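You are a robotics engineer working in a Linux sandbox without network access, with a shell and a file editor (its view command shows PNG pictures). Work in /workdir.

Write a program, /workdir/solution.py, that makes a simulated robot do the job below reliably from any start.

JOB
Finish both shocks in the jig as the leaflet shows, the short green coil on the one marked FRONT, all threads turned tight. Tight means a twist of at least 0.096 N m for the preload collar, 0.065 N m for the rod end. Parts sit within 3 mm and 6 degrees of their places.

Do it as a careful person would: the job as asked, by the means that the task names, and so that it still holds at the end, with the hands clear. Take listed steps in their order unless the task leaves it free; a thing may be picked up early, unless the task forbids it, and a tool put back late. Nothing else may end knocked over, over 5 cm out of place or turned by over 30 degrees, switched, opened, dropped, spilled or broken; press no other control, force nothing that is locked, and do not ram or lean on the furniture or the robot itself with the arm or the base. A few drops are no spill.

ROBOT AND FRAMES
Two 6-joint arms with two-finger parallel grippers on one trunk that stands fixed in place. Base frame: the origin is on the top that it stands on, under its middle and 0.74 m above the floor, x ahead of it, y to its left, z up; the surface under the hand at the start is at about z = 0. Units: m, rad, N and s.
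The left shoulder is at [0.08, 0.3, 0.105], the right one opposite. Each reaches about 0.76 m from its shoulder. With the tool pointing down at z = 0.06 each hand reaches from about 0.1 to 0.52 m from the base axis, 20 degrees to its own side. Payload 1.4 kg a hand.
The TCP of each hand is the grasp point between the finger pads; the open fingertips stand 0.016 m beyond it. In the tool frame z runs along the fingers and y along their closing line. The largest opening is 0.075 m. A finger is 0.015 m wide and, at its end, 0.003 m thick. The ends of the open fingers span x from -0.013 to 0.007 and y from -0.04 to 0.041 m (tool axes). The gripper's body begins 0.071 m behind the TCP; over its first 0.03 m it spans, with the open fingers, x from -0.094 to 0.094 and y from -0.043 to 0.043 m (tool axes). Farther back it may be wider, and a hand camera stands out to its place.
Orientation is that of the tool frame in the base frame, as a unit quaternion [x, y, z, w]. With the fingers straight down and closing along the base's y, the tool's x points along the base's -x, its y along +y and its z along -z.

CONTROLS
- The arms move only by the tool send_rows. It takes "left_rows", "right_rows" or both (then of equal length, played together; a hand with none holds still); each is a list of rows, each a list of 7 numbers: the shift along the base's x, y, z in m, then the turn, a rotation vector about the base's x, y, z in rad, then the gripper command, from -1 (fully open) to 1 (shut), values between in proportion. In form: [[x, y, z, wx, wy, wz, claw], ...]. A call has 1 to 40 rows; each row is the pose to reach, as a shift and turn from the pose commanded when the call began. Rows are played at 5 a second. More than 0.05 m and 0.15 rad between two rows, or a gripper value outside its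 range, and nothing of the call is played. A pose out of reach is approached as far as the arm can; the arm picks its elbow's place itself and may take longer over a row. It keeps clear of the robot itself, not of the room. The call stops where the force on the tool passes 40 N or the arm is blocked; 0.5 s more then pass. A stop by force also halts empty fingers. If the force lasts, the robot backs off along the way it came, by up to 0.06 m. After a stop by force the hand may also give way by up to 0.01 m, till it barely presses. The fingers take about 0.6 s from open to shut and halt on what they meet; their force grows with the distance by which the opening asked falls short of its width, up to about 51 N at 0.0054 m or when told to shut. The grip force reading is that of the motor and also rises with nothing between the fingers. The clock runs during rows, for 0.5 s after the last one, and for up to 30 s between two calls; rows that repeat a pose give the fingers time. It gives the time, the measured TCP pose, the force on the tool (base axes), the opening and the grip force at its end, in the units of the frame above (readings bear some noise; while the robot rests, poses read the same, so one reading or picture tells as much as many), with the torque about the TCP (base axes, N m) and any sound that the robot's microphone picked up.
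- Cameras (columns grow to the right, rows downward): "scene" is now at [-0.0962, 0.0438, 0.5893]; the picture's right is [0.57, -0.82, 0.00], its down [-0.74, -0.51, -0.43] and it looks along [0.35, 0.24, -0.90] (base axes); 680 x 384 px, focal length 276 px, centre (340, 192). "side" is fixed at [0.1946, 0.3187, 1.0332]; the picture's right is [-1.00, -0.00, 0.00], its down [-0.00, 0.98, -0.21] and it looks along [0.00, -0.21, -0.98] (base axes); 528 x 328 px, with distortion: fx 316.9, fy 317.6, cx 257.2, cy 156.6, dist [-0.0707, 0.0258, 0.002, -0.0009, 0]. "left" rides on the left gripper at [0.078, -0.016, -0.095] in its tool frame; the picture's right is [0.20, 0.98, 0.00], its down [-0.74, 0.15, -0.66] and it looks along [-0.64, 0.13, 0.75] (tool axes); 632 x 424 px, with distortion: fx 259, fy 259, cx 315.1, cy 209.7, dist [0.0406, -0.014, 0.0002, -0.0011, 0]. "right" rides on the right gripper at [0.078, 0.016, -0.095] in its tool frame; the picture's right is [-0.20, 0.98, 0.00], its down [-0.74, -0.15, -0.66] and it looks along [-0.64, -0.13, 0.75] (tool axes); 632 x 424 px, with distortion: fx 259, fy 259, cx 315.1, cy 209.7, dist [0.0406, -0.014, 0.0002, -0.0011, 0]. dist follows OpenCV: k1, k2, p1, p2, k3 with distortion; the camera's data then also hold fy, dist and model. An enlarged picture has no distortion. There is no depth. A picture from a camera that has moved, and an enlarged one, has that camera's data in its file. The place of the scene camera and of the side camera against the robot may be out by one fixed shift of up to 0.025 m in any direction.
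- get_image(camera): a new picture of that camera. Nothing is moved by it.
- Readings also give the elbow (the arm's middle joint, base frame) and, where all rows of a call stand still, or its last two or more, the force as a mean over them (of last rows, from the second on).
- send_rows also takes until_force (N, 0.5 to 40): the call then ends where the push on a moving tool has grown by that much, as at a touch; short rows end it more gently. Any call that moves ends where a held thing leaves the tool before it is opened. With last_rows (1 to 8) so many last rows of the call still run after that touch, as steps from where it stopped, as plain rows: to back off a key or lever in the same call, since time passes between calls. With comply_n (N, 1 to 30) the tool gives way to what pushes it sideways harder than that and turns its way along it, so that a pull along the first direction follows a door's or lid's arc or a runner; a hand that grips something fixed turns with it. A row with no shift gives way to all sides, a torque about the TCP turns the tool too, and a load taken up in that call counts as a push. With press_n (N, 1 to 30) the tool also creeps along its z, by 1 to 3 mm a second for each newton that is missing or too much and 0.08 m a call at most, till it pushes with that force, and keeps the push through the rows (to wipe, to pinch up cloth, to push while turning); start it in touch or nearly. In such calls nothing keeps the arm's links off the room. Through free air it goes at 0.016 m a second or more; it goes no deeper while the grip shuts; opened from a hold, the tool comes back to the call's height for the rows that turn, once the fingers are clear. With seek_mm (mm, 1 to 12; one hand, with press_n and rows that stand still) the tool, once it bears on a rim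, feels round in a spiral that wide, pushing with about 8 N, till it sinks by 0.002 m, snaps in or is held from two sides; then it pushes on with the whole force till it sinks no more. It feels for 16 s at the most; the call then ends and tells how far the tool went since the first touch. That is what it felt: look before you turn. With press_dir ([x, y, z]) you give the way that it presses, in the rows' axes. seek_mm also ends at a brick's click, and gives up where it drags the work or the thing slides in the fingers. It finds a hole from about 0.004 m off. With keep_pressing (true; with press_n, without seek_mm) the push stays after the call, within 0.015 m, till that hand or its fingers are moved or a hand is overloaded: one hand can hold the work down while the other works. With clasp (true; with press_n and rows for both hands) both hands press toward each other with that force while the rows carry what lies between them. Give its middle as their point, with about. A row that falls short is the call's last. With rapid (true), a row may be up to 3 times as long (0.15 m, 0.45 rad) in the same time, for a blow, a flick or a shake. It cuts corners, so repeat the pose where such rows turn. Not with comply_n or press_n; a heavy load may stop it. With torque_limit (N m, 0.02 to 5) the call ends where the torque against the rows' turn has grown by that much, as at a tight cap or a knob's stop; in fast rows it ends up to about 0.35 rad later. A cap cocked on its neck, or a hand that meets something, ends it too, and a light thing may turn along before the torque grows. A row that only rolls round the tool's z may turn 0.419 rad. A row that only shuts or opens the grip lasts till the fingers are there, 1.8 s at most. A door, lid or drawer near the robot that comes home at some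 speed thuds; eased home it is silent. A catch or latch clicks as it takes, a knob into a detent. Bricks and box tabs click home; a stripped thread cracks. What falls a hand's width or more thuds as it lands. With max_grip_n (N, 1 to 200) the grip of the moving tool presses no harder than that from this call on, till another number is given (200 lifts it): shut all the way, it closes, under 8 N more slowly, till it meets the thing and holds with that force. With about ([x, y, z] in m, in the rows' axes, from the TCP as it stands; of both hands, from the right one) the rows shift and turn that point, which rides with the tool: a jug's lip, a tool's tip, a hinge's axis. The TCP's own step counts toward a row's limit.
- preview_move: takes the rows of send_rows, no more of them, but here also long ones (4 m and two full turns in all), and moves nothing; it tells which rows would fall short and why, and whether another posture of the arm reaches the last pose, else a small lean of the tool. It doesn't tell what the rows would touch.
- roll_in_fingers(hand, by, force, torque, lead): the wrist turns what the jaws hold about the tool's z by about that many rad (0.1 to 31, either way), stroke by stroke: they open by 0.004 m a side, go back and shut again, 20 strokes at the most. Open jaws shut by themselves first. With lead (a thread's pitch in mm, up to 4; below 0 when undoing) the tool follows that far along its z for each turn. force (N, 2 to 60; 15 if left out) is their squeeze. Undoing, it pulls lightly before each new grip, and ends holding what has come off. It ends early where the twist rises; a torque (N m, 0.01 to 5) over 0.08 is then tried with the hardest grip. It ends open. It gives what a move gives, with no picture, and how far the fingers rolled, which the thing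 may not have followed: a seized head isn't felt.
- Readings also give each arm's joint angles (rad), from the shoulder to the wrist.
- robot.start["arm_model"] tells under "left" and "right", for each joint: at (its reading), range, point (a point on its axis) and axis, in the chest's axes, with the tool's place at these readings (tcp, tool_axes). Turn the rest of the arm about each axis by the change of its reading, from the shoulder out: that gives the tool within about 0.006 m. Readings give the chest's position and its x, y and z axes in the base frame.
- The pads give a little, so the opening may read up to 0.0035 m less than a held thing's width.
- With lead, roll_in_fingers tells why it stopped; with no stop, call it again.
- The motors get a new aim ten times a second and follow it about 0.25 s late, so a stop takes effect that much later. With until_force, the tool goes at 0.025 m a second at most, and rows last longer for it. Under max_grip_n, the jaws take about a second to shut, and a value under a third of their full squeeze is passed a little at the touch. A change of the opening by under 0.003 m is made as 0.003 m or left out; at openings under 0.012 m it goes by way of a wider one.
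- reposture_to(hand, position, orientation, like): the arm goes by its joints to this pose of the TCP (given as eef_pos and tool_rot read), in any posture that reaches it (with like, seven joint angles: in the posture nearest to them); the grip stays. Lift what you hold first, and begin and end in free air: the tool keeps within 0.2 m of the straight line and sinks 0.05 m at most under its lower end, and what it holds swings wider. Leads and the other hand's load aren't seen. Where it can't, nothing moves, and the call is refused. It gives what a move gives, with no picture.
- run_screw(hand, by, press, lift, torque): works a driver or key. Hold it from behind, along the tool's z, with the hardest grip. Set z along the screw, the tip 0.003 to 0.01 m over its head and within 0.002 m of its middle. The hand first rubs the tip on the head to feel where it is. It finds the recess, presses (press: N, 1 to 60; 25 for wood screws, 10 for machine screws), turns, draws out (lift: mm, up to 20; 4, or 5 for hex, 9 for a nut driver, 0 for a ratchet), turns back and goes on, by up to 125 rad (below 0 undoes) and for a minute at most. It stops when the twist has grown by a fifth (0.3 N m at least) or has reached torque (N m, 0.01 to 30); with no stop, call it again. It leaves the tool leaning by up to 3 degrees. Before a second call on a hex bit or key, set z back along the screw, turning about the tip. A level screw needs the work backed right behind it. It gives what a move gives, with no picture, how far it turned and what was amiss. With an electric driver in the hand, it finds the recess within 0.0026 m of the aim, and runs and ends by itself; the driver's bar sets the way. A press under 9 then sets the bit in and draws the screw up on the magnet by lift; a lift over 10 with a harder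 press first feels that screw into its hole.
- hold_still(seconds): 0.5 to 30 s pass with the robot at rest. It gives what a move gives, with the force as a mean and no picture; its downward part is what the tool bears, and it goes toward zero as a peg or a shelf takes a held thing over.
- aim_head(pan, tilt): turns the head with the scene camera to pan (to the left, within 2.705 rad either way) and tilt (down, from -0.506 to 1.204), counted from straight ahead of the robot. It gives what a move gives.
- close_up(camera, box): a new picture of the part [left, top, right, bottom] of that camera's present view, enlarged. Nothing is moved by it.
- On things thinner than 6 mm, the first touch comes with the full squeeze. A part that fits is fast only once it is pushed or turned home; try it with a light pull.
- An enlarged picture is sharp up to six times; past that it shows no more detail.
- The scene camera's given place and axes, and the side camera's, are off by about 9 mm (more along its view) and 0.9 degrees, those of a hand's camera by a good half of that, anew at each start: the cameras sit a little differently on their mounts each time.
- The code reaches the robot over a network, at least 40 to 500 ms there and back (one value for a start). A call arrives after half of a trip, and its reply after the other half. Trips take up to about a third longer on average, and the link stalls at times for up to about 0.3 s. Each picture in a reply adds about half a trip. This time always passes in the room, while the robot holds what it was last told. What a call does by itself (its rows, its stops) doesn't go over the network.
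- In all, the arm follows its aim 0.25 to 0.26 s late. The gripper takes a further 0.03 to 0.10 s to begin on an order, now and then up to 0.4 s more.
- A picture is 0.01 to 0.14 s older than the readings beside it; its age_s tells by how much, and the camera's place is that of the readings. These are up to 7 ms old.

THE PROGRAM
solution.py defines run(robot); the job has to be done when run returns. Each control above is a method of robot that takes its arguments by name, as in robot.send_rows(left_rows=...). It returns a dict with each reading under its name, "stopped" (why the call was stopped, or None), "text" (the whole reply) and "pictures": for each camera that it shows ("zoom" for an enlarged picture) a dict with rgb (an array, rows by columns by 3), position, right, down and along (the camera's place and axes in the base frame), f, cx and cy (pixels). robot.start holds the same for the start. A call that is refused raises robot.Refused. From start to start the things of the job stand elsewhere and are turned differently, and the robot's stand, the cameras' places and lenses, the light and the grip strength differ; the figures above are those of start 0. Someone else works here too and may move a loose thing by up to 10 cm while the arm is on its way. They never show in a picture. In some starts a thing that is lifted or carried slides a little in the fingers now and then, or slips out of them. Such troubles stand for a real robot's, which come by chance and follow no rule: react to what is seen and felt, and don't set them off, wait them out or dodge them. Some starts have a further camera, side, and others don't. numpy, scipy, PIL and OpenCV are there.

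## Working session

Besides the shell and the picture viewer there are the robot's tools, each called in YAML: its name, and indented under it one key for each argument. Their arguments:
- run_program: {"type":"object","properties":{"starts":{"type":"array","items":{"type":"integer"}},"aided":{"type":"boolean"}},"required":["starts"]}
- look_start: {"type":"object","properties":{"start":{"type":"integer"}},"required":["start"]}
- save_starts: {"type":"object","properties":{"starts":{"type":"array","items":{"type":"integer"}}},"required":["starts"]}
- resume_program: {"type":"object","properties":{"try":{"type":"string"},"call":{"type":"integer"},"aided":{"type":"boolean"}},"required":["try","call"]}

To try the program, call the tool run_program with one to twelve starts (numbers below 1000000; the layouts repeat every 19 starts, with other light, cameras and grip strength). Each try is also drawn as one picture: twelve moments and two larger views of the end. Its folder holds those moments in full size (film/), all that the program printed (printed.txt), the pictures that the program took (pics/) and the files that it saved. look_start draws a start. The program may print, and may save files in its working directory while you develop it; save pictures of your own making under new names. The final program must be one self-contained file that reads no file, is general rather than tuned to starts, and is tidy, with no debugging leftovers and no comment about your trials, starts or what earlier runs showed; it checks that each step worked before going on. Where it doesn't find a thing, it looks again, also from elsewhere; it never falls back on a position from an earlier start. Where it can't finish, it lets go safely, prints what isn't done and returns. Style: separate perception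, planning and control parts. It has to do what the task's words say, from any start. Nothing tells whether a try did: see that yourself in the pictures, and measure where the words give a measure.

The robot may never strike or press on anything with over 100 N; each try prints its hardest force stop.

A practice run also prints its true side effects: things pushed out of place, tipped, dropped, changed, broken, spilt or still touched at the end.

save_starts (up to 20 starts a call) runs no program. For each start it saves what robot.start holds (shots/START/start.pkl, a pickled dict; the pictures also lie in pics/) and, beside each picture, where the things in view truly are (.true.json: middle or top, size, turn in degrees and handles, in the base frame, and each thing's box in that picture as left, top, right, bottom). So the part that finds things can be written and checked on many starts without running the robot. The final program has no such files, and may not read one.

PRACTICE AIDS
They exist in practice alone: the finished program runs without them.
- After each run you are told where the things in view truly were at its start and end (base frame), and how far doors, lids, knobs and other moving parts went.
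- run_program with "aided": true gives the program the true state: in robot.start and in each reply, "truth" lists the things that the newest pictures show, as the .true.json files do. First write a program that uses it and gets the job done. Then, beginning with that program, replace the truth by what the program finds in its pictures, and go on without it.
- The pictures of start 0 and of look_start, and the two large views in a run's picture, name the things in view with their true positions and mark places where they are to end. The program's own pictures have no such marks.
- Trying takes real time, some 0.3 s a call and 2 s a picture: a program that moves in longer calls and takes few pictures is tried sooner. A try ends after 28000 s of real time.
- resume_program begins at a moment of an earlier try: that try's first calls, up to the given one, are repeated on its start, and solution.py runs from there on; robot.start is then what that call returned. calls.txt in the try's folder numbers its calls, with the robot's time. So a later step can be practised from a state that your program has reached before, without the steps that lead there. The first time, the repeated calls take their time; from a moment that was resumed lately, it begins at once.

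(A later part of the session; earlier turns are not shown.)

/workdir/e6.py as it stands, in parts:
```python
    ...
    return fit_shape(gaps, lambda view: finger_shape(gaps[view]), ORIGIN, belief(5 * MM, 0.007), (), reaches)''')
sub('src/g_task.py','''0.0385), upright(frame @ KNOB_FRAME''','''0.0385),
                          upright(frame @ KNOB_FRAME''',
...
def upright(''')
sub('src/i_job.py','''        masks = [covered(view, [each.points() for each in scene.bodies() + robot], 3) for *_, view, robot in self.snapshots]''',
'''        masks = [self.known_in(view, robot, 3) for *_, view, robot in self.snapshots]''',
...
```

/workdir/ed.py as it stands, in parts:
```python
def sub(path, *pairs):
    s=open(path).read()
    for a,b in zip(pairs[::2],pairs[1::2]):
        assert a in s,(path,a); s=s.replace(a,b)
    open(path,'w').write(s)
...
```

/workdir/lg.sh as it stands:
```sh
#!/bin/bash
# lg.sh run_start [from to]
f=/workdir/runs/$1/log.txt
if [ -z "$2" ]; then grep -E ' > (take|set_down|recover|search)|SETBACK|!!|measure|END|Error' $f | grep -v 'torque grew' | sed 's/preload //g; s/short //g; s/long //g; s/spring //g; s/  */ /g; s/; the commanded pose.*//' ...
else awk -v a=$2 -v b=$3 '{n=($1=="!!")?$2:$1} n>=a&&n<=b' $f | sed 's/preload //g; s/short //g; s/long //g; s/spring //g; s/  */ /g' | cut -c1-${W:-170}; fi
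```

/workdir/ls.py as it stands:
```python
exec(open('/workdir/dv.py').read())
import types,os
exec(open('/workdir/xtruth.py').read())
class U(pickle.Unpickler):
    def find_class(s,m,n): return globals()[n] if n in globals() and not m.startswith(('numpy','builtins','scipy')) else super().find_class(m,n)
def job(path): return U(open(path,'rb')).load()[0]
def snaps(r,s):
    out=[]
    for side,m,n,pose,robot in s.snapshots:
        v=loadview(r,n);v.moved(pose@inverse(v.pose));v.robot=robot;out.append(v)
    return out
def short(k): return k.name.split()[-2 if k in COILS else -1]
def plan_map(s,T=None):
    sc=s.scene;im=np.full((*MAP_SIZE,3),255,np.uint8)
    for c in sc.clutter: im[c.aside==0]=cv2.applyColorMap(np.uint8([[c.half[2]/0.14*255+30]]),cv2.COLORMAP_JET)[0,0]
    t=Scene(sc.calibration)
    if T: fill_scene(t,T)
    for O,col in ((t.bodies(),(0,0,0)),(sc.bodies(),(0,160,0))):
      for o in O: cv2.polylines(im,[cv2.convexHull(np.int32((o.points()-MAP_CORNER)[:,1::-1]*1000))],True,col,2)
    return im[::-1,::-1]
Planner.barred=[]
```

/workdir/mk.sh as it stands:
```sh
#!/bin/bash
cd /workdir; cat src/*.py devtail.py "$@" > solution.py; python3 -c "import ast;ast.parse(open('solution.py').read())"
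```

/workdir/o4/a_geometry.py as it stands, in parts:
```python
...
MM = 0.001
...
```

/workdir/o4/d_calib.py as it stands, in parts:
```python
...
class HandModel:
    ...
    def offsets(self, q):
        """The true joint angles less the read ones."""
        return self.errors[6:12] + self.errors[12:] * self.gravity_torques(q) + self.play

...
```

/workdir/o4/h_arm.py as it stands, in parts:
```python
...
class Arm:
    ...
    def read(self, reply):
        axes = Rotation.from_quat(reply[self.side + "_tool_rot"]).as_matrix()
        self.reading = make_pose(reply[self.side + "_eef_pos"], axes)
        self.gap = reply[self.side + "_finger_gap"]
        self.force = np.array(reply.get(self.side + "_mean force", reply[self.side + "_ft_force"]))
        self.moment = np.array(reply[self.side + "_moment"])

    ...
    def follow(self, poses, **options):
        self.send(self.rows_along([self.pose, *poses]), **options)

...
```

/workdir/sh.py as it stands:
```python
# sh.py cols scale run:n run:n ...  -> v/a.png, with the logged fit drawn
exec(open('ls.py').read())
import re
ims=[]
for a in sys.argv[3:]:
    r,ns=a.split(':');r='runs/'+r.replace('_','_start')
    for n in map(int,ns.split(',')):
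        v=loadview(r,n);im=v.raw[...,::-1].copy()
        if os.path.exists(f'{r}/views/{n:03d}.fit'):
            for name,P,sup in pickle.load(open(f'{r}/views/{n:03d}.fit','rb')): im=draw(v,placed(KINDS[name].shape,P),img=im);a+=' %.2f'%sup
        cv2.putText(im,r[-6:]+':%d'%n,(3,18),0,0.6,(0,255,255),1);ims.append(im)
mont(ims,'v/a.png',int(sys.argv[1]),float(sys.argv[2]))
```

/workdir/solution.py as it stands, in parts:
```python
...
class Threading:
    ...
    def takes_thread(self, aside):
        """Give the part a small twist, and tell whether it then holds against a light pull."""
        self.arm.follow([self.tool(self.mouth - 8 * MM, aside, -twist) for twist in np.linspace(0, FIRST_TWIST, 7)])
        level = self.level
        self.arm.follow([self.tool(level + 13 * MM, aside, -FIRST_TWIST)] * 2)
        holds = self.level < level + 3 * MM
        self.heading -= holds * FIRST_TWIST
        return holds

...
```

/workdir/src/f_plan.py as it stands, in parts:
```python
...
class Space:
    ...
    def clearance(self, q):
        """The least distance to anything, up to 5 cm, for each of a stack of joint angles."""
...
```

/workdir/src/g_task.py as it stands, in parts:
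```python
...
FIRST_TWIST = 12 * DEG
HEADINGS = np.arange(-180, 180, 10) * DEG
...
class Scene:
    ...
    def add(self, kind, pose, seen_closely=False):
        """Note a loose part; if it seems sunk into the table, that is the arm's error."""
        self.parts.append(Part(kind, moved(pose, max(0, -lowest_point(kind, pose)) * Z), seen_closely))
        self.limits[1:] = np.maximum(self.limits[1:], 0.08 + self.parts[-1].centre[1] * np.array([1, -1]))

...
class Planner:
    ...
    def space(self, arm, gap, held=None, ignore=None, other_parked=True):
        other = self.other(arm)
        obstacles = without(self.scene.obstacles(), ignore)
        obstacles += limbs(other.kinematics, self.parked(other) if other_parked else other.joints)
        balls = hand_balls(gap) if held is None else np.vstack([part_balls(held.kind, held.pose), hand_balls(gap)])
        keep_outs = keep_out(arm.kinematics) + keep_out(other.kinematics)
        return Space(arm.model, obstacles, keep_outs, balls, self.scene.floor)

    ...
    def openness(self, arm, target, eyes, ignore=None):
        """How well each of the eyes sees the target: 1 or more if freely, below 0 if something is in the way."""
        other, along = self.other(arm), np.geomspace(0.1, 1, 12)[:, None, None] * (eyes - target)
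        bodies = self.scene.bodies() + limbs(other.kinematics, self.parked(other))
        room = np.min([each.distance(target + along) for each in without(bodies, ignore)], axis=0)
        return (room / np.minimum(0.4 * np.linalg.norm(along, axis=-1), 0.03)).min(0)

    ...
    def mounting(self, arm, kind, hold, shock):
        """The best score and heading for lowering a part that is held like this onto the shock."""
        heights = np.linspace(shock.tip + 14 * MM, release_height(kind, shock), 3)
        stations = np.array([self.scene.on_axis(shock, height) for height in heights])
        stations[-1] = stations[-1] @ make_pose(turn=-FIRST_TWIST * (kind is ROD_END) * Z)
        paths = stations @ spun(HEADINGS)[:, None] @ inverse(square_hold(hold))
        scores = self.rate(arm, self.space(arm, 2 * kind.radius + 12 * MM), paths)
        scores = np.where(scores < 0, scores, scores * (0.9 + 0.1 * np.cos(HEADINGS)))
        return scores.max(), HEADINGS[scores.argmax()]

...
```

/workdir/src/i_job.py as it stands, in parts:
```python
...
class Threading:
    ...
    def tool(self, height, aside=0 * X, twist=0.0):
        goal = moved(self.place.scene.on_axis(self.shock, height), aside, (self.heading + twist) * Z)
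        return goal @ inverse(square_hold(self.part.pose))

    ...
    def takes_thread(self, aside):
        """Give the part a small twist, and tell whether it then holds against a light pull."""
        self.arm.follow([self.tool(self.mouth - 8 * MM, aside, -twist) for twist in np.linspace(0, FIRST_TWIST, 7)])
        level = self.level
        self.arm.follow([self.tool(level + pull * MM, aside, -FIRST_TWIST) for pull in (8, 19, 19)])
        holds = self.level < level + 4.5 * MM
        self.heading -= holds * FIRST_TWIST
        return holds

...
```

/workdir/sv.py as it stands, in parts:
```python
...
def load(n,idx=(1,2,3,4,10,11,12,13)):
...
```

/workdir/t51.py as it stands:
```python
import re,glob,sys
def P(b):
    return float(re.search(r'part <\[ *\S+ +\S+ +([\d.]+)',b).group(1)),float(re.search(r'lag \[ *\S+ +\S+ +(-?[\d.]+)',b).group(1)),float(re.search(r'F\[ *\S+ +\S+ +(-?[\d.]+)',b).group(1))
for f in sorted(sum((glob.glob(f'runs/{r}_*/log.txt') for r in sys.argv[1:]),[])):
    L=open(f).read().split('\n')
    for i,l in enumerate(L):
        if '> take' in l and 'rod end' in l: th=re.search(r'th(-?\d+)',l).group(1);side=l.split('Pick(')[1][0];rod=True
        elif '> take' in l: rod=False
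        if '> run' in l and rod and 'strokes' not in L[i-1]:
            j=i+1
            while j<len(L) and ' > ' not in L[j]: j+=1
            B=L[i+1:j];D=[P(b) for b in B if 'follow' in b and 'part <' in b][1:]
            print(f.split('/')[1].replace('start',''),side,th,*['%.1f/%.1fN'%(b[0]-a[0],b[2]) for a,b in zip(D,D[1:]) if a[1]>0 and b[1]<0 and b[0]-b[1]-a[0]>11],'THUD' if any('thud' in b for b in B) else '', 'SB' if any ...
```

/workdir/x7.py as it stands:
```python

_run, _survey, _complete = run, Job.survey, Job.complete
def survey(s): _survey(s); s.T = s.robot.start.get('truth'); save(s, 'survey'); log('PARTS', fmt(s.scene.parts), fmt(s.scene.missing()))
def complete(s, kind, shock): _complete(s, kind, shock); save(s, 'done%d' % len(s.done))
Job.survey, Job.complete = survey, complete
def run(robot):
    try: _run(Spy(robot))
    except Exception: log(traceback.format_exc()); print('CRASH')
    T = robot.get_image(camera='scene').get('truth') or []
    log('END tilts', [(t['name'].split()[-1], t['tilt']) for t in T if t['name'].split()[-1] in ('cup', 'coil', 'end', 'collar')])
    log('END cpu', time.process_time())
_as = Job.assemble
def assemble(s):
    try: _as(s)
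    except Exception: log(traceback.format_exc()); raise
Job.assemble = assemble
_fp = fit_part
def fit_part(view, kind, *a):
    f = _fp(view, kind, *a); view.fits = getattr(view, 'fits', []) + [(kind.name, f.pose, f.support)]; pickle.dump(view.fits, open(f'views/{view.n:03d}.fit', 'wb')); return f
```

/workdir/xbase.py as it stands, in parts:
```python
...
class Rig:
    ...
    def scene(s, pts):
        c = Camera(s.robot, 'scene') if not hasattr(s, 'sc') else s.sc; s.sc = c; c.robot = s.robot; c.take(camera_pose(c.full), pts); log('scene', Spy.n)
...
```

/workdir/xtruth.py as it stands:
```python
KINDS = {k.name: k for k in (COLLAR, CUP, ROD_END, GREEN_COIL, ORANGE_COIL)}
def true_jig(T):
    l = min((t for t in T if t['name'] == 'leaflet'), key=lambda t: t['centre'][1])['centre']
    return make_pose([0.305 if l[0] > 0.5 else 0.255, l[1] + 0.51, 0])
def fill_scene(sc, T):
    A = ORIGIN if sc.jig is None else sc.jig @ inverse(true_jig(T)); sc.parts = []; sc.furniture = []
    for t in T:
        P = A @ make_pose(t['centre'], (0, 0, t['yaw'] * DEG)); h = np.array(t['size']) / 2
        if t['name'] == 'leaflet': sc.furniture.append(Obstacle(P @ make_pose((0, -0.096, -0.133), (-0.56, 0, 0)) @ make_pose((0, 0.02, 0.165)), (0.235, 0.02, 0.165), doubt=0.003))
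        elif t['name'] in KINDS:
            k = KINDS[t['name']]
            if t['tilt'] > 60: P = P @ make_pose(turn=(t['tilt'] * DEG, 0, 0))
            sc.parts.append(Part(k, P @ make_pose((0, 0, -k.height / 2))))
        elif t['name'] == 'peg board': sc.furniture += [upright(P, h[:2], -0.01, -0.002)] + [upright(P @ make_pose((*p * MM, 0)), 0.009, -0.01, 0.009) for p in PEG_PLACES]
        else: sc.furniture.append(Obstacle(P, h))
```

View /workdir/v/a.png

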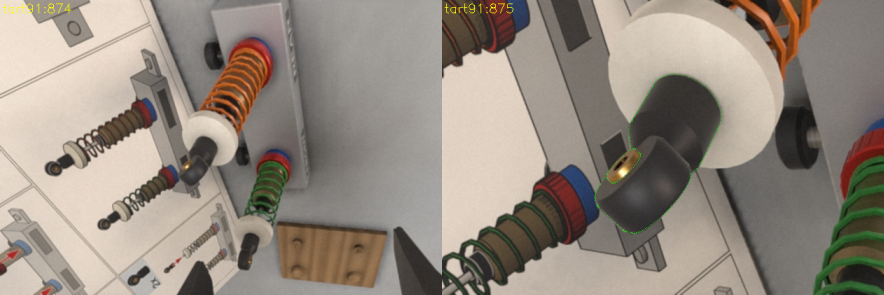

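```bash
cd /workdir && python - <<'E'
exec(open('ed.py').read())
if 'level + 13 * MM' in open('src/i_job.py').read():
  sub('src/i_job.py','''        self.arm.follow([self.tool(level + 13 * MM, aside, -FIRST_TWIST)] * 2)
        holds = self.level < level + 3 * MM''','''        self.arm.follow([self.tool(level + pull * MM, aside, -FIRST_TWIST) for pull in (8, 19, 19)])
        holds = self.level < level + 4.5 * MM''')
E
n=$(grep -m1 "made out" runs/044_start107/log.txt | awk '{print $1}'); W=150 ./lg.sh 044_start107 $((n-9)) $((n+5)); python sh.py 3 0.6 044_107:$((n-4)),$n 042_78:562;  n=$(grep -m1 "held up" runs/044_start85/log.txt | awk '{print $1}'); W=150 ./lg.sh 044_start85 $((n-8)) $((n+4))
```

```text
 641 settle -> [-0.8 0.9 -0.4 0. 0.1 0. ]
 643 follow -> lag [-1.1 -0.3 -2.7] j[ 4 -14 -2 1 2 2] F[-0.6 -0.3 -1.8] M[-0.02 -0.02 0. ] gap 13.2 part <[245.9 326.8 41.4] z[ 0.72 -0.69 -0.11]>
 644 fit_part rod end -> Fit(0.90,167,<[245.1 327. 44.4] z[ 0.71 -0.68 -0.17]>)
 644 check_hold left -> rod end<[20.9 -0.2 12.9] z[-1. -0. -0.05]>
 644 > run t=1243
 647 fit_part rod end -> Fit(0.00,0,<[0. 0. 0.] z[0. 0. 1.]>)
 648 fit_part rod end -> Fit(0.06,1,<[256.4 -33. 165. ] z[-0. 0.01 1. ]>)
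 648 check_hold left -> rod end<[20.9 -0.2 12.9] z[-1. -0. -0.05]>
 648 SETBACK in run: the rod end can't be made out in the fingers
 648 > recover t=1247
 649 > set_down left REAR t=1249
 651 fit_part rod end -> Fit(0.90,165,<[101.4 99.1 45.7] z[ 0.45 -0.88 -0.13]>)
 651 check_hold left -> rod end<[21. -0.2 12.8] z[-1. -0. -0.05]>
 653 settle -> [-0.1 -0.1 -0.5 0.1 -0. 0. ]
 487 follow -> lag [-0.7 2. -3.9] j[ -2 -7 -11 7 0 2] F[ 0.5 -0.2 -2.1] M[ 0.01 -0.05 0.05] gap 13.2 part <[195.3 115.7 39.2] z[-0.12 -0.99 -0.09]>
 488 fit_part rod end -> Fit(0.91,161,<[195.4 116.9 42.3] z[-0.14 -0.98 -0.15]>)
 488 check_hold left -> rod end<[22.4 0.3 9.9] z[-1. -0.02 0.09]>
 488 > run t=1156
 491 fit_part rod end -> Fit(0.90,160,<[310.9 -7.8 137.1] z[ 0.01 -0.04 1. ]>)
 491 check_hold left -> rod end<[22.5 0.2 9.7] z[-1. -0.02 0.09]>
 492 follow -> lag [ 1.4 -0.2 -9.2] j[ -3 -7 11 -87 0 -15] F[ 2.7 -0.1 5.9] M[0.59 0.12 0.02] gap 13.2 part <[310.1 -6.1 123.8] z[ 0.02 -0.1 0.99]>
 494 SETBACK in settle: the hand is held up
 495 follow -> lag [-0.6 0.8 -4.9] j[ 1 -11 -9 8 -2 -6] F[-0.5 1.4 -1.5] M[-0.02 0.02 0. ] gap 13.2 part <[309.4 -4.7 136.2] z[ 0.02 -0.12 0.99]>
 495 SETBACK in run: the hand is held up
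 495 > recover t=1174
 497 follow -> lag [ 0.2 0.3 -5.2] j[ -1 -17 -11 32 -3 -8] F[ 0. 0.9 -2.6] M[-0.07 -0.05 -0.03] gap 13.2 part <[310. -4.6 163.3] z[ 0.02 -0.12 0.99]>
 497 > run t=1177Traceback (most recent call last):
  File "/workdir/sh.py", line 8, in <module>
    v=loadview(r,n);im=v.raw[...,::-1].copy()
  File "<string>", line 44, in loadview
FileNotFoundError: [Errno 2] No such file or directory: 'runs/042_start78/views/562.pkl'
```

View /workdir/v/a.png

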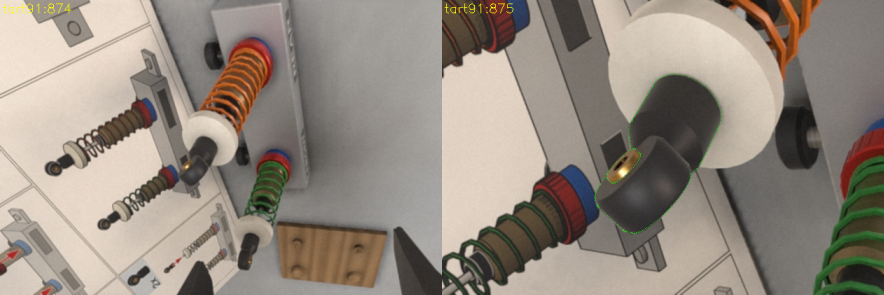

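```bash
cd /workdir && W=150 ./lg.sh 044_start85 497 512; W=150 ./lg.sh 042_start78 556 562; python sh.py 3 0.55 044_107:646,647 042_78:561 044_85:490; cat > t52.py <<'E'
exec(open('ls.py').read())
s=job('runs/044_start85/done5.pkl');a=s.arms[0]
print(a.kinematics.lower,a.kinematics.upper,a.model.errors[6:12])
for f in sorted(glob.glob('runs/044_start85/views/*.pkl')):
    n=int(f[-7:-4])
    if 490<=n<=506:
        d=pickle.load(open(f,'rb'));q=d['motors']+a.model.offsets(d['motors'])
        print(n,d['motors'],'cam',d['pose'][:3,3]*1000,s.planner.space(a,.013).clearance(q[None])*1000)
print([(c.half[2]) for c in s.scene.clutter])
E
python t52.py
```

```text
 497 follow -> lag [ 0.2 0.3 -5.2] j[ -1 -17 -11 32 -3 -8] F[ 0. 0.9 -2.6] M[-0.07 -0.05 -0.03] gap 13.2 part <[310. -4.6 163.3] z[ 0.02 -0.12 0.99]>
 497 > run t=1177
 500 fit_part rod end -> Fit(0.92,163,<[309.9 -8.5 142.8] z[-0.01 0.01 1. ]>)
 500 check_hold left -> rod end<[22.6 0.1 9.7] z[-0.99 -0.01 0.1 ]>
 501 follow -> lag [ 0.6 -1.1 3.3] j[ 4 4 2 8 9 -1] F[-0.1 -1.1 2.2] M[0.04 0.05 0.02] gap 13.2 part <[310.4 -7.5 136.5] z[-0.01 0.01 1. ]>
 502 settle -> [-0.1 -0.4 -0.6 -0. 0.1 -0. ]
 504 fit_part rod end -> Fit(0.92,162,<[309. -7.1 131.5] z[ 0. -0. 1.]>)
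 504 check_hold left -> rod end<[22.6 0.1 9.7] z[-0.99 -0.01 0.1 ]>
 505 settle -> [-0.1 -0.5 0.3 -0.1 0. 0.1]
 506 follow -> lag [ 1.7 -0.5 5.9] j[-1 6 6 10 2 3] F[ 0.6 -1.4 2.6] M[ 0.01 0.07 -0.07] gap 13.2 part <[311.5 -7.5 122.3] z[-0.01 0.01 1. ]>
 507 follow -> lag [ 2.5 -0.4 5.1] j[-2 4 8 7 1 3] F[ 0.3 -0.7 1.4] M[-0.05 0.02 -0.05] gap 13.2 part <[312.4 -8.6 120. ] z[-0.01 0.01 1. ]>
 508 follow -> lag [ 2.1 -0.5 2.6] j[ 2 9 -2 -2 19 -11] F[-2.7 0. 1.5] M[0. 0.06 0.08] gap 13.2 part <[313.8 -7.6 120.2] z[-0.01 0.01 1. ]>
 509 follow -> lag [ 2.3 0.2 -12.3] j[ 1 -26 -10 -10 17 -24] F[ 0.8 -2.2 -5.2] M[-0.05 -0.18 0.05] gap 13.2 part <[312.8 -7.1 120.7] z[ 0.02 -0.01 1. 
 510 follow -> lag [ 3.3 -0.7 3.2] j[ 1 4 4 0 18 6] F[ 0.4 -1.9 1.5] M[-0.02 0.11 -0.01] gap 13.2 part <[313. -7.8 120.3] z[0. 0.01 1. ]>
 512 follow -> lag [-0.4 0.2 -3.1] j[-1 -9 -2 4 -3 5] F[-0.7 -0.2 0.4] M[0.07 0.03 0.01] gap 25.2
 512 > tighten rod end FRONT t=1212
 512 strokes rod end FRONT -> Strokes(right p20 [130. -30.])
 512 strokes rod end FRONT -> Strokes(right p20 [130. -30.])
 512 > run t=1212
 556 follow -> lag [4.3 3.6 6.6] j[ -7 6 14 -3 -28 -1] F[1.2 4.3 1.2] M[-0.05 0.16 -0.01] gap 13.4 part <[267.2 19.4 138.2] z[-0.02 -0.01 1. ]>
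 557 follow -> lag [-0.1 -0.3 -8.3] j[ -3 -3 -9 -31 -10 23] F[ 0.4 0.1 -2.1] M[ 0.02 -0.04 -0.03] gap 13.4 part <[267.2 19. 141.7] z[-0. 0. 1.]>
 558 settle -> [ 0.9 -0.1 0.2 0.1 -0.1 -0.3]
 560 fit_part rod end -> Fit(0.53,95,<[263.7 16.3 147.4] z[-0. -0.04 1. ]>)
 561 fit_part rod end -> Fit(0.53,94,<[263.7 15.9 147. ] z[-0.01 -0.04 1. ]>)
 561 check_hold right -> rod end<[20.1 -0.2 12.9] z[-1. 0. 0.05]>
 562 follow -> lag [-0.9 -0.5 -4.2] j[ 0 -12 -11 23 0 -4] F[-0.6 -0.4 -1.6] M[ 0.03 -0.04 0.02] gap 13.4 part <[263.1 15.8 152.9] z[-0. -0. 1.]>
 562 SETBACK in run: the rod end can't be made out in the fingers
 562 > recover t=1139
[-3.02 -1.54 -0.21 -1.3  -1.54 -2.06] [2.58 2.06 2.81 1.78 1.54 2.06] [-0.03 -0.   -0.01 -0.04 -0.01 -0.05]
490 [-1.32  0.24  2.23 -1.17 -1.29  0.38] cam [212.28 -15.52  67.35] [18.79]
491 [-1.32  0.24  2.23 -1.17 -1.29  0.38] cam [212.28 -15.52  67.35] [18.79]
499 [-0.5  -0.01  2.44 -0.99  0.9  -0.08] cam [283.59  85.39  71.46] [33.65]
500 [-0.5  -0.01  2.44 -0.99  0.9  -0.08] cam [283.59  85.49  71.36] [33.55]
503 [-0.49  0.03  2.46 -1.02  0.91 -0.07] cam [282.27  87.62  61.08] [22.47]
504 [-0.49  0.03  2.46 -1.02  0.91 -0.07] cam [282.27  87.62  61.08] [22.47]
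[np.float64(0.008), np.float64(0.019), np.float64(0.03), np.float64(0.055), np.float64(0.08), np.float64(0.11), np.float64(0.14)]
```

View /workdir/v/a.png

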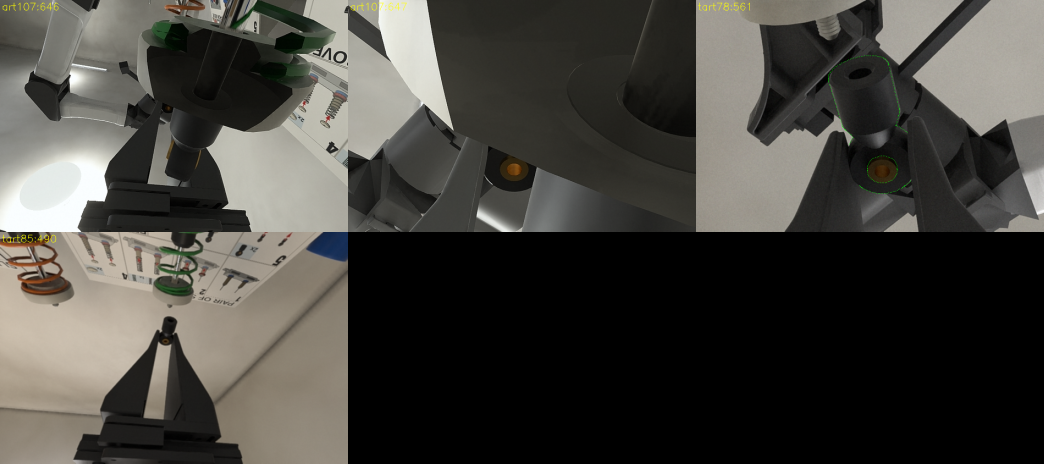

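```bash
cd /workdir && sed -n '/^class Kinematics/,$p' src/a_geometry.py; cat > t53.py <<'E'
import glob,pickle,numpy as np
np.set_printoptions(precision=2,suppress=True)
M=[(pickle.load(open(f,'rb'))['motors'],f) for r in ('030','034','036','038','039','042','043','044') for f in glob.glob(f'runs/{r}_*/views/*.pkl')]
seen=set()
for m,f in sorted(M,key=lambda x:x[0][3]):
    k=f.split('/')[1]
    if m[3]<-1.0 and k not in seen: seen.add(k);print(m,f)
E
python t53.py
```

```text
[-1.18  0.26  2.23 -1.21 -0.28  0.01] runs/036_start62/views/603.pkl
[-1.17  0.28  2.22 -1.2  -0.26  0.1 ] runs/039_start89/views/590.pkl
[-1.25  0.26  2.26 -1.19 -0.69  0.23] runs/044_start85/views/629.pkl
[-1.39  0.25  2.2  -1.18 -1.19  0.16] runs/044_start81/views/502.pkl
[ 1.19  0.08  2.42 -1.18  0.44 -0.06] runs/030_start46/views/554.pkl
[ 1.32  0.06  2.36 -1.12  1.3  -0.29] runs/042_start83/views/554.pkl
[-1.32  0.17  2.31 -1.11 -0.95  0.16] runs/044_start108/views/447.pkl
[-1.32  0.16  2.3  -1.08 -0.94  0.14] runs/034_start51/views/464.pkl
[-1.4   0.12  2.24 -1.07 -1.22  0.14] runs/036_start58/views/628.pkl
[-1.32  0.15  2.29 -1.06 -0.95  0.12] runs/038_start70/views/489.pkl
[-1.36  0.    2.35 -1.04 -1.    0.05] runs/042_start77/views/622.pkl
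[ 1.35  0.15  2.28 -1.03  1.02 -0.09] runs/038_start68/views/446.pkl
[-1.32  0.18  2.22 -1.03 -1.13  0.21] runs/044_start93/views/600.pkl
[ 1.3   0.13  2.28 -1.02  0.92  0.03] runs/034_start54/views/692.pkl
[ 1.3   0.15  2.28 -1.01  0.95 -0.15] runs/043_start83/views/105.pkl
[-1.29  0.18  2.22 -1.01 -1.09  0.21] runs/044_start92/views/625.pkl
```

```bash
cd /workdir && grep -n "class Kinematics" src/*.py; f=$(grep -l "class Kinematics" src/*.py); sed -n '/class Kinematics/,/^class [A-JL-Z]/p' $f | head -80; python - <<'E'
import pickle
s=pickle.load(open('shots/1/start.pkl','rb'));m=s['arm_model']['left']
print([j['range'] for j in m['joints']] if 'joints' in m else m)
E
for x in "036_start62 603 608" "039_start89 590 600" "044_start85 625 634" "044_start81 498 508" "042_start83 550 560"; do echo $x; W=90 ./lg.sh $x | grep follow; done
```

```text
src/b_shapes.py:111:class Kinematics:
class Kinematics:
    """Closed-form kinematics: azimuth, three pitch joints, a sideways joint and a roll."""

    def __init__(self, model, chest):
        points, axes = np.array(model["point"])[JOINTS] + chest, np.array(model["axis"])[JOINTS]
        tool = make_pose(model["tcp"] + chest, Rotation.from_matrix(np.transpose(model["tool_axes"])).as_matrix())
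        wrist = points[4] + axes[4] * ((points[5] - points[4]) @ axes[4])
        self.base = np.r_[points[0, :2], points[1, 2]]
        self.reach_offset = norm((points[1] - points[0])[:2])
        self.lengths = np.linalg.norm(np.diff([*points[1:4], wrist], axis=0), axis=1)
        self.tool_offset = (tool[:3, 3] - wrist) @ tool[:3, :3]
        joints = self.joints(tool)
        signs = np.sign((self.links(joints)[2] * axes).sum(1))
        limits = joints + signs * (np.array(model["range"])[JOINTS].T - np.array(model["at"])[JOINTS])
        self.lower, self.upper = limits.min(0), limits.max(0)

    def links(self, q):
        """The tool's pose, and a point and the direction of each joint's axis; q may be a stack."""
        pitches = np.cumsum(q[..., 1:4], axis=-1)
        plane = axis_rotations(Z, q[..., 0])
        out, across = plane[..., 0], plane[..., 1]
        points = [self.base + 0 * out, self.base + self.reach_offset * out]
        for i, length in enumerate(self.lengths):
            pitch = pitches[..., i, None]
            points.append(points[-1] + length * (np.sin(pitch) * out + np.cos(pitch) * Z))
        wrist = plane @ axis_rotations(Y, pitches[..., 2]) @ axis_rotations(X, q[..., 4])
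        tool = np.zeros((*q.shape[:-1], 4, 4))
        tool[..., :3, :3] = wrist @ axis_rotations(Z, q[..., 5])
        tool[..., :3, 3] = points[-1] + tool[..., :3, :3] @ self.tool_offset
        tool[..., 3, 3] = 1
        axes = [Z + 0 * out, across, across, across, wrist[..., 0], wrist[..., 2]]
        return tool, np.stack(points + points[-1:], -2), np.stack(axes, -2)

    def pose(self, q):
        return self.links(q)[0]

    def jacobian(self, q, about):
        _, points, axes = self.links(q)
        return np.c_[np.cross(axes, about - points), axes].T

    def joints(self, tool):
        """The joint angles for a pose or a stack of poses; NaN where it is out of reach."""
        wrist = tool[..., :3, 3] - tool[..., :3, :3] @ self.tool_offset - self.base
        azimuth = np.arctan2(wrist[..., 1], wrist[..., 0])
        local = axis_rotations(Z, -azimuth) @ tool[..., :3, :3]
        pitch = np.arctan2(local[..., 0, 2], local[..., 2, 2]) % (2 * np.pi)
        upper_arm, forearm, hand = self.lengths
        out = np.hypot(wrist[..., 0], wrist[..., 1]) - self.reach_offset - hand * np.sin(pitch)
        up = wrist[..., 2] - hand * np.cos(pitch)
        with np.errstate(invalid="ignore"):
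            elbow = np.arccos((out ** 2 + up ** 2 - upper_arm ** 2 - forearm ** 2) / (2 * upper_arm * forearm))
            sideways = -np.arcsin(local[..., 1, 2])
        shoulder = np.arctan2(out, up) - np.arctan2(forearm * np.sin(elbow), upper_arm + forearm * np.cos(elbow))
        roll = np.arctan2(local[..., 1, 0], local[..., 1, 1])
        return np.stack([azimuth, shoulder, elbow, pitch - shoulder - elbow, sideways, roll], -1)

    def margin(self, q):
        """How far the joints are from their ends and from the stretched elbow and wrist; -1 if out of reach."""
        keep_off = np.array([0, 0, 0.3, 0, 0.15, 0])
        return np.nan_to_num(np.minimum(q - self.lower - keep_off, self.upper - keep_off - q).min(-1), nan=-1)


def hand_axes(heading, pitch=0.0, lean=0.0):
    """Tool axes with the camera behind the fingers as seen along heading; pitch lifts the fingers forward."""
    return axis_rotations(Z, np.asarray(heading)) @ axis_rotations(X, np.asarray(lean)) @ axis_rotations(
        Y, np.pi - np.asarray(pitch))

{'at': [0.00855, 0.44, 0.0, 1.35647, 1.36014, 1.56486, 0.00803], 'range': [[-2.58309, 3.01942], [-1.53589, 2.05949], [0.0, 0.0], [0.03491, 3.05433], [-1.53589, 1.53589], [0.03491, 3.10669], [-2.05949, 2.05949]], 'point': [[0.06, 0.3, -0.0409], [0.08, 0.2998, 0.0], [0.08, 0.2998, 0.0], [0.1924, 0.2988, 0.2389], [0.4446, 0.2967, 0.2426], [0.483, 0.2964, 0.168], [0.443, 0.2965, 0.1333]], 'axis': [[0.0, 0.0, -1.0], [0.0085, 1.0, 0.0], [0.0, 0.0, 0.0], [0.0085, 1.0, 0.0], [0.0085, 1.0, 0.0], [0.9999, -0.0085, -0.015], [0.015, 0.0058, 0.9999]], 'slides': [False, False, False, False, False, False, False], 'tcp': [0.397, 0.2958, 0.003], 'tool_axes': [[-0.9999, 0.0005, 0.015], [0.0004, 1.0, -0.0058], [-0.015, -0.0058, -0.9999]]}
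036_start62 603 608
 606 follow -> lag [ 0.3 -0.4 4.5] j[-2 9 4 -5 -4 2] F[0.1 1.1 2.7] M[ 0.1 0.04 -0.03] gap
 607 follow -> lag [ 0.3 0.3 -12.3] j[ -1 -21 -9 4 -1 0] F[ 0. -0.5 -2.6] M[-0.16 -0.02 0.
039_start89 590 600
 594 follow -> lag [-0.6 -1.6 8.2] j[ 1 14 9 -6 -4 3] F[-1. -0.3 1.7] M[ 0.08 0.03 -0.01] 
 595 follow -> lag [-1.1 0.6 -6.8] j[ 2 -11 -9 8 -1 -3] F[ 0.2 0.3 -1.4] M[-0.04 -0.01 0. 
 599 follow -> lag [-0.2 -0.1 8.1] j[ 0 11 4 5 -2 -2] F[-0.2 -0.2 1.7] M[ 0.06 0.03 -0.02]
 600 follow -> lag [-0.5 2.5 5.9] j[-3 12 -8 14 -4 3] F[-0.9 2.7 0.6] M[-0.11 -0.01 -0.05]
044_start85 625 634
 625 follow -> lag [0.3 1. 3.2] j[ 4 8 6 -9 15 -11] F[0.4 0.4 2. ] M[ 0.07 0.05 -0.02] gap
 632 follow -> lag [ 0.3 -0.7 7. ] j[ 0 17 6 -11 -1 -2] F[0.6 0.2 4.8] M[0.37 0.11 0.01] g
 633 follow -> lag [ 0. -1.8 5.2] j[ -3 18 5 -24 -13 1] F[ 1.8 -0.1 3.5] M[ 0.24 0.06 -0.0
 634 follow -> lag [ 1.7 -2.6 4.2] j[-1 -6 13 9 -3 -8] F[ 2.3 -3.3 1. ] M[0.03 0.05 0.01] 
044_start81 498 508
 499 follow -> lag [2.2 1.3 0.7] j[ -8 12 -3 -23 -6 21] F[ 0.2 -0.5 -2. ] M[ 0. -0.02 -0.0
 507 follow -> lag [ 0.1 -0.5 6.9] j[ 0 16 5 -3 -1 2] F[-0.3 -0.7 1.8] M[0.1 0.02 0.02] ga
 508 follow -> lag [ 0.9 -1. 8.1] j[ -4 17 2 6 -11 11] F[-2. -0.1 1.9] M[-0.05 -0.01 0. ] 
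042_start83 550 560
 551 follow -> lag [ 1. -0.1 2.5] j[ 4 10 4 -15 2 -9] F[-0.7 -0.4 0.5] M[-0.03 -0.01 -0.01
 557 follow -> lag [0.2 0.3 3.9] j[ 0 12 9 -16 -2 10] F[-0.9 -1.2 6. ] M[-0.35 0.1 0. ] ga
 558 follow -> lag [-0.5 -1.4 -8.1] j[ 0 -14 -15 2 2 -10] F[ 0.7 0.7 -3.3] M[ 0.05 -0.02 0
```

```bash
cd /workdir && cat t10.py two.sh; (./two.sh t10.py > /tmp/before.txt 2>&1); python - <<'E'
exec(open('ed.py').read())
sub('src/b_shapes.py','''        keep_off = np.array([0, 0, 0.3, 0, 0.15, 0])
        return np.nan_to_num(np.minimum(q - self.lower - keep_off, self.upper - keep_off - q).min(-1), nan=-1)''','''        lower, upper = self.lower + (0, 0, 0.3, 0.15, 0.15, 0), self.upper - (0, 0, 0.3, 0, 0.15, 0)
        return np.nan_to_num(np.minimum(q - lower, upper - q).min(-1), nan=-1)''',
'from their ends and from the stretched elbow and wrist;','from their ends and a stretched or folded elbow or wrist;')
sub('src/g_task.py','''        scores = np.where(scores < 0, scores, scores * (0.9 + 0.1 * np.cos(HEADINGS)))
''','''        in_sight = self.openness(arm, stations[0, :3, 3], (paths[:, 0] @ arm.model.mount)[:, :3, 3], shock) > 0.3
        scores = np.where(scores < 0, scores, scores * (0.5 + 0.4 * in_sight + 0.1 * np.cos(HEADINGS)))
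''')
E
tail -5 /tmp/before.txt; wc /tmp/before.txt
```

```text
exec(open('dv.py').read())
import json,types
exec(open('xtruth.py').read())
def mk(n):
    rb=types.SimpleNamespace(start=pickle.load(open(f'shots/{n}/start.pkl','rb')));T={}
    for f in glob.glob(f'shots/{n}/pics/*.true.json'):
        d=json.load(open(f));d=d if isinstance(d,list) else d.get('things',d)
        for t in d:T[t['name'],tuple(t['centre'])]=t
    T=list(T.values());arms=[Arm(rb,h) for h in ('left','right')];sc=Scene(Calibration([a.model for a in arms]));sc.calibration.jig=true_jig(T);fill_scene(sc,T);sc.floor=-1;sc.limits[:]=.62,.53,.5
    return sc,Planner(sc,arms),T
if __name__=='__main__':
  for n in map(int,sys.argv[1:]):
    sc,pl,T=mk(n);out=[];t0=time.time()
    for step in range(4):
        for shock in SHOCKS:
            kind=list(shock.seats)[step];c=[p for p in sc.parts if p.kind is kind]
            P=[p for p in (pl.pick(p,shock) for p in c) if p]
            if not P: out.append('%s NONE%d'%(kind.name[-3:],len(c))+''.join(str((p.centre*1000).round()) for p in c))
            else:
                p=max(P,key=lambda p:p.score);sc.parts.remove(p.part);H=inverse(p.tool)@p.pose;o='%s %s%.1f/%d'%(kind.name[-3:]+('' if p.direct else '%d'%(p.opening*1000)),p.arm.side[0],p.score,np.arctan2(-H[0,2],-H[2,2])/DEG)
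                if not p.direct:
                    p.arm.pick=p;p.arm.gap=p.opening-.008;p.arm.held=Part(kind,H);R=pl.relay(p.arm,shock)@H;p.arm.held=None;p=pl.pick(Part(kind,R),shock);H=inverse(p.tool)@p.pose
                    o+='>%s%.1f/%d%s'%(p.arm.side[0],p.score,np.arctan2(-H[0,2],-H[2,2])/DEG,'' if p.direct else 'NO')
                out.append(o)
            sc.mounted[shock].append(kind)
            if step in (0,3):
                sw=lambda:getattr(pl.strokes(kind,shock),'sweep',0)/DEG
                if sw()<55:
                    b=pl.blocker(shock,lambda:sw()>55);out[-1]+='[%d %s]'%(sw(),b and b.part.kind.name[:5])
                    if b:
                        sc.parts.remove(b.part);b.arm.pick=b;b.arm.gap=b.opening-.008;b.arm.held=Part(b.part.kind,inverse(b.tool)@b.pose);sc.parts.append(Part(b.part.kind,pl.relay(b.arm,FRONT)@b.arm.held.pose));b.arm.held=None
                out[-1]+='(%d)'%sw()
    print(n,' | '.join(out),'%.0fs'%(time.time()-t0),flush=True)
#!/bin/bash
s=$1; shift; (OMP_NUM_THREADS=1 python3 $s 0 "$@" > /tmp/a1 2>&1 & OMP_NUM_THREADS=1 python3 $s 1 "$@" > /tmp/a2 2>&1; wait); cat /tmp/a1 /tmp/a2
0 lar l4.2/29(130) | lar l3.6/29(70) | oil l4.3/29 | oil l4.2/29 | cup l4.2/20 | cup r4.2/29 | end23 r2.1/132>r4.0/92(210) | end31 l1.2/-99>r3.8/91(149) 20s
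1 lar r4.2/29(110) | lar r3.5/20(59) | oil l4.2/40 | oil r4.3/29 | cup l4.2/29 | cup r2.7/50 | end l3.8/-67(170) | end22 l2.4/140>r3.8/-59(140) 14s
  2  50 305 /tmp/before.txt
```

```bash
cd /workdir; grep -c in_sight src/g_task.py; (OMP_NUM_THREADS=1 python t10.py 0 2 4 6 8 10 12 14 16 18 > /tmp/a1 2>&1 & OMP_NUM_THREADS=1 python t10.py 1 3 5 7 9 11 13 15 17 > /tmp/a2 2>&1; wait); cat /tmp/a1 /tmp/a2 | sort -n
```

```text
2
0 lar l4.2/29(130) | lar l3.6/29(70) | oil l4.3/29 | oil l4.2/29 | cup l4.2/20 | cup r4.2/29 | end23 r2.1/132>r3.9/92(210) | end31 l1.2/-99>r3.8/91(149) 20s
1 lar r4.2/29(110) | lar r3.5/20(59) | oil l4.2/40 | oil r4.3/29 | cup l4.2/29 | cup r2.7/50 | end l3.8/-67(170) | end22 l2.4/140>r3.8/-59(140) 15s
2 lar l4.2/20(119) | lar r3.2/20[0 short](220) | oil l4.0/-70 | oil l4.0/29 | cup l3.2/40 | cup l2.3/50 | end r3.6/84(210) | end23 r2.8/116>r3.4/84(150) 26s
3 lar l4.2/29(110) | lar r4.2/20(110) | oil l3.6/-59 | oil35 l2.8/-80>l3.8/70 | cup l4.2/29 | cup l4.1/40 | end l3.7/-67(200) | end23 l2.7/100>r3.9/-67(150) 33s
4 lar l4.2/29(130) | lar r4.2/29(210) | oil l3.6/-70 | oil l3.5/70 | cup l4.2/29 | cup r4.2/29 | end l3.9/-59(210) | end l1.8/84(149) 10s
5 lar r4.0/20(210) | lar l3.9/40(80) | oil r4.2/29 | oil r4.2/29 | cup l4.2/29 | cup r3.1/-19 | end r3.5/84(170) | end l3.6/92(169) 10s
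6 lar l4.1/29(90) | lar r4.1/40(110) | oil l4.3/29 | oil r4.2/40 | cup l4.2/29 | cup l4.1/29 | end23 l2.9/116>r3.7/92(170) | end34 l-1.4/6>l3.8/92(140) 32s
7 lar l4.2/29(110) | lar l4.2/29(90) | oil l4.3/29 | oil r4.3/29 | cup l4.2/29 | cup l2.6/29 | end l3.5/76(170) | end23 r2.4/-84>r3.7/-59(140) 14s
8 lar r4.1/40(130) | lar r4.1/40(200) | oil l4.3/29 | oil l4.3/29 | cup l4.1/40 | cup r3.2/-29 | end r3.8/92(210) | end23 r2.8/132>r3.8/91(149) 14s
9 lar l4.2/29(80) | lar r4.2/29[0 short](119) | oil r4.3/29 | oil l4.2/40 | cup r4.2/29 | cup r4.2/29 | end25 r2.0/-110>l3.8/-67(150) | end19 r1.3/-91>r3.8/-67(149) 38s
10 lar l4.2/29(110) | lar r4.1/40(110) | oil r3.9/70 | oil r3.5/-59 | cup l4.2/29 | cup r4.2/29 | end l3.9/-59(170) | end l3.2/92(140) 10s
11 lar l4.2/29(110) | lar l4.1/40(80) | oil l4.3/29 | oil r4.3/29 | cup l4.2/29 | cup l3.8/29 | end r3.6/84(170) | end23 r2.8/108>l3.7/92(140) 14s
12 lar l4.2/29(60) | lar r4.1/40(80) | oil l4.3/29 | oil l4.2/29 | cup r4.2/29 | cup r4.2/29 | end l3.8/-59(200) | end l1.7/68(150) 12s
13 lar r4.2/29(200) | lar NONE1[480. 175.   5.](130) | oil l4.2/40 | oil l3.8/80 | cup l4.2/29 | cup l4.1/40 | end l3.6/92(170) | end23 l2.5/-99>l3.9/92(169) 25s
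14 lar l4.2/20(100) | lar l3.6/29(100) | oil l4.2/29 | oil l4.1/29 | cup r4.1/40 | cup l3.2/29 | end l3.1/76(210) | end l3.3/84(149) 11s
15 lar l3.7/29(120) | lar r3.7/29(60) | oil35 r2.6/-70>l3.8/70 | oil l4.2/40 | cup l4.2/29 | cup r3.2/-19 | end r2.8/-59(170) | end22 r2.0/124>l3.8/91(169) 24s
16 lar l4.2/29(110) | lar r4.1/29(90) | oil l4.3/29 | oil l4.2/40 | cup l4.2/29 | cup r4.2/29 | end23 l2.5/-107>l3.8/-59(170) | end22 l1.8/140>l3.8/92(140) 19s
17 lar l4.2/29(110) | lar r4.2/29(110) | oil l4.2/40 | oil l3.7/80 | cup l4.2/29 | cup r3.7/9 | end r3.8/92(170) | end25 l2.4/-80>l3.8/92(140) 17s
18 lar l4.2/29[0 long ](110) | lar r4.2/29[50 short](110) | oil r4.3/29 | oil l4.2/29 | cup l4.2/29 | cup r3.4/-19 | end r3.6/84(170) | end r3.6/-59(140) 15s
```

```bash
cd /workdir; ./mk.sh xtruth.py xjob.py x7.py; python -c "import ast;ast.parse(open('solution.py').read())"; awk 'length>120{print FILENAME":"FNR}' src/*.py
```

```text
(no output)
```

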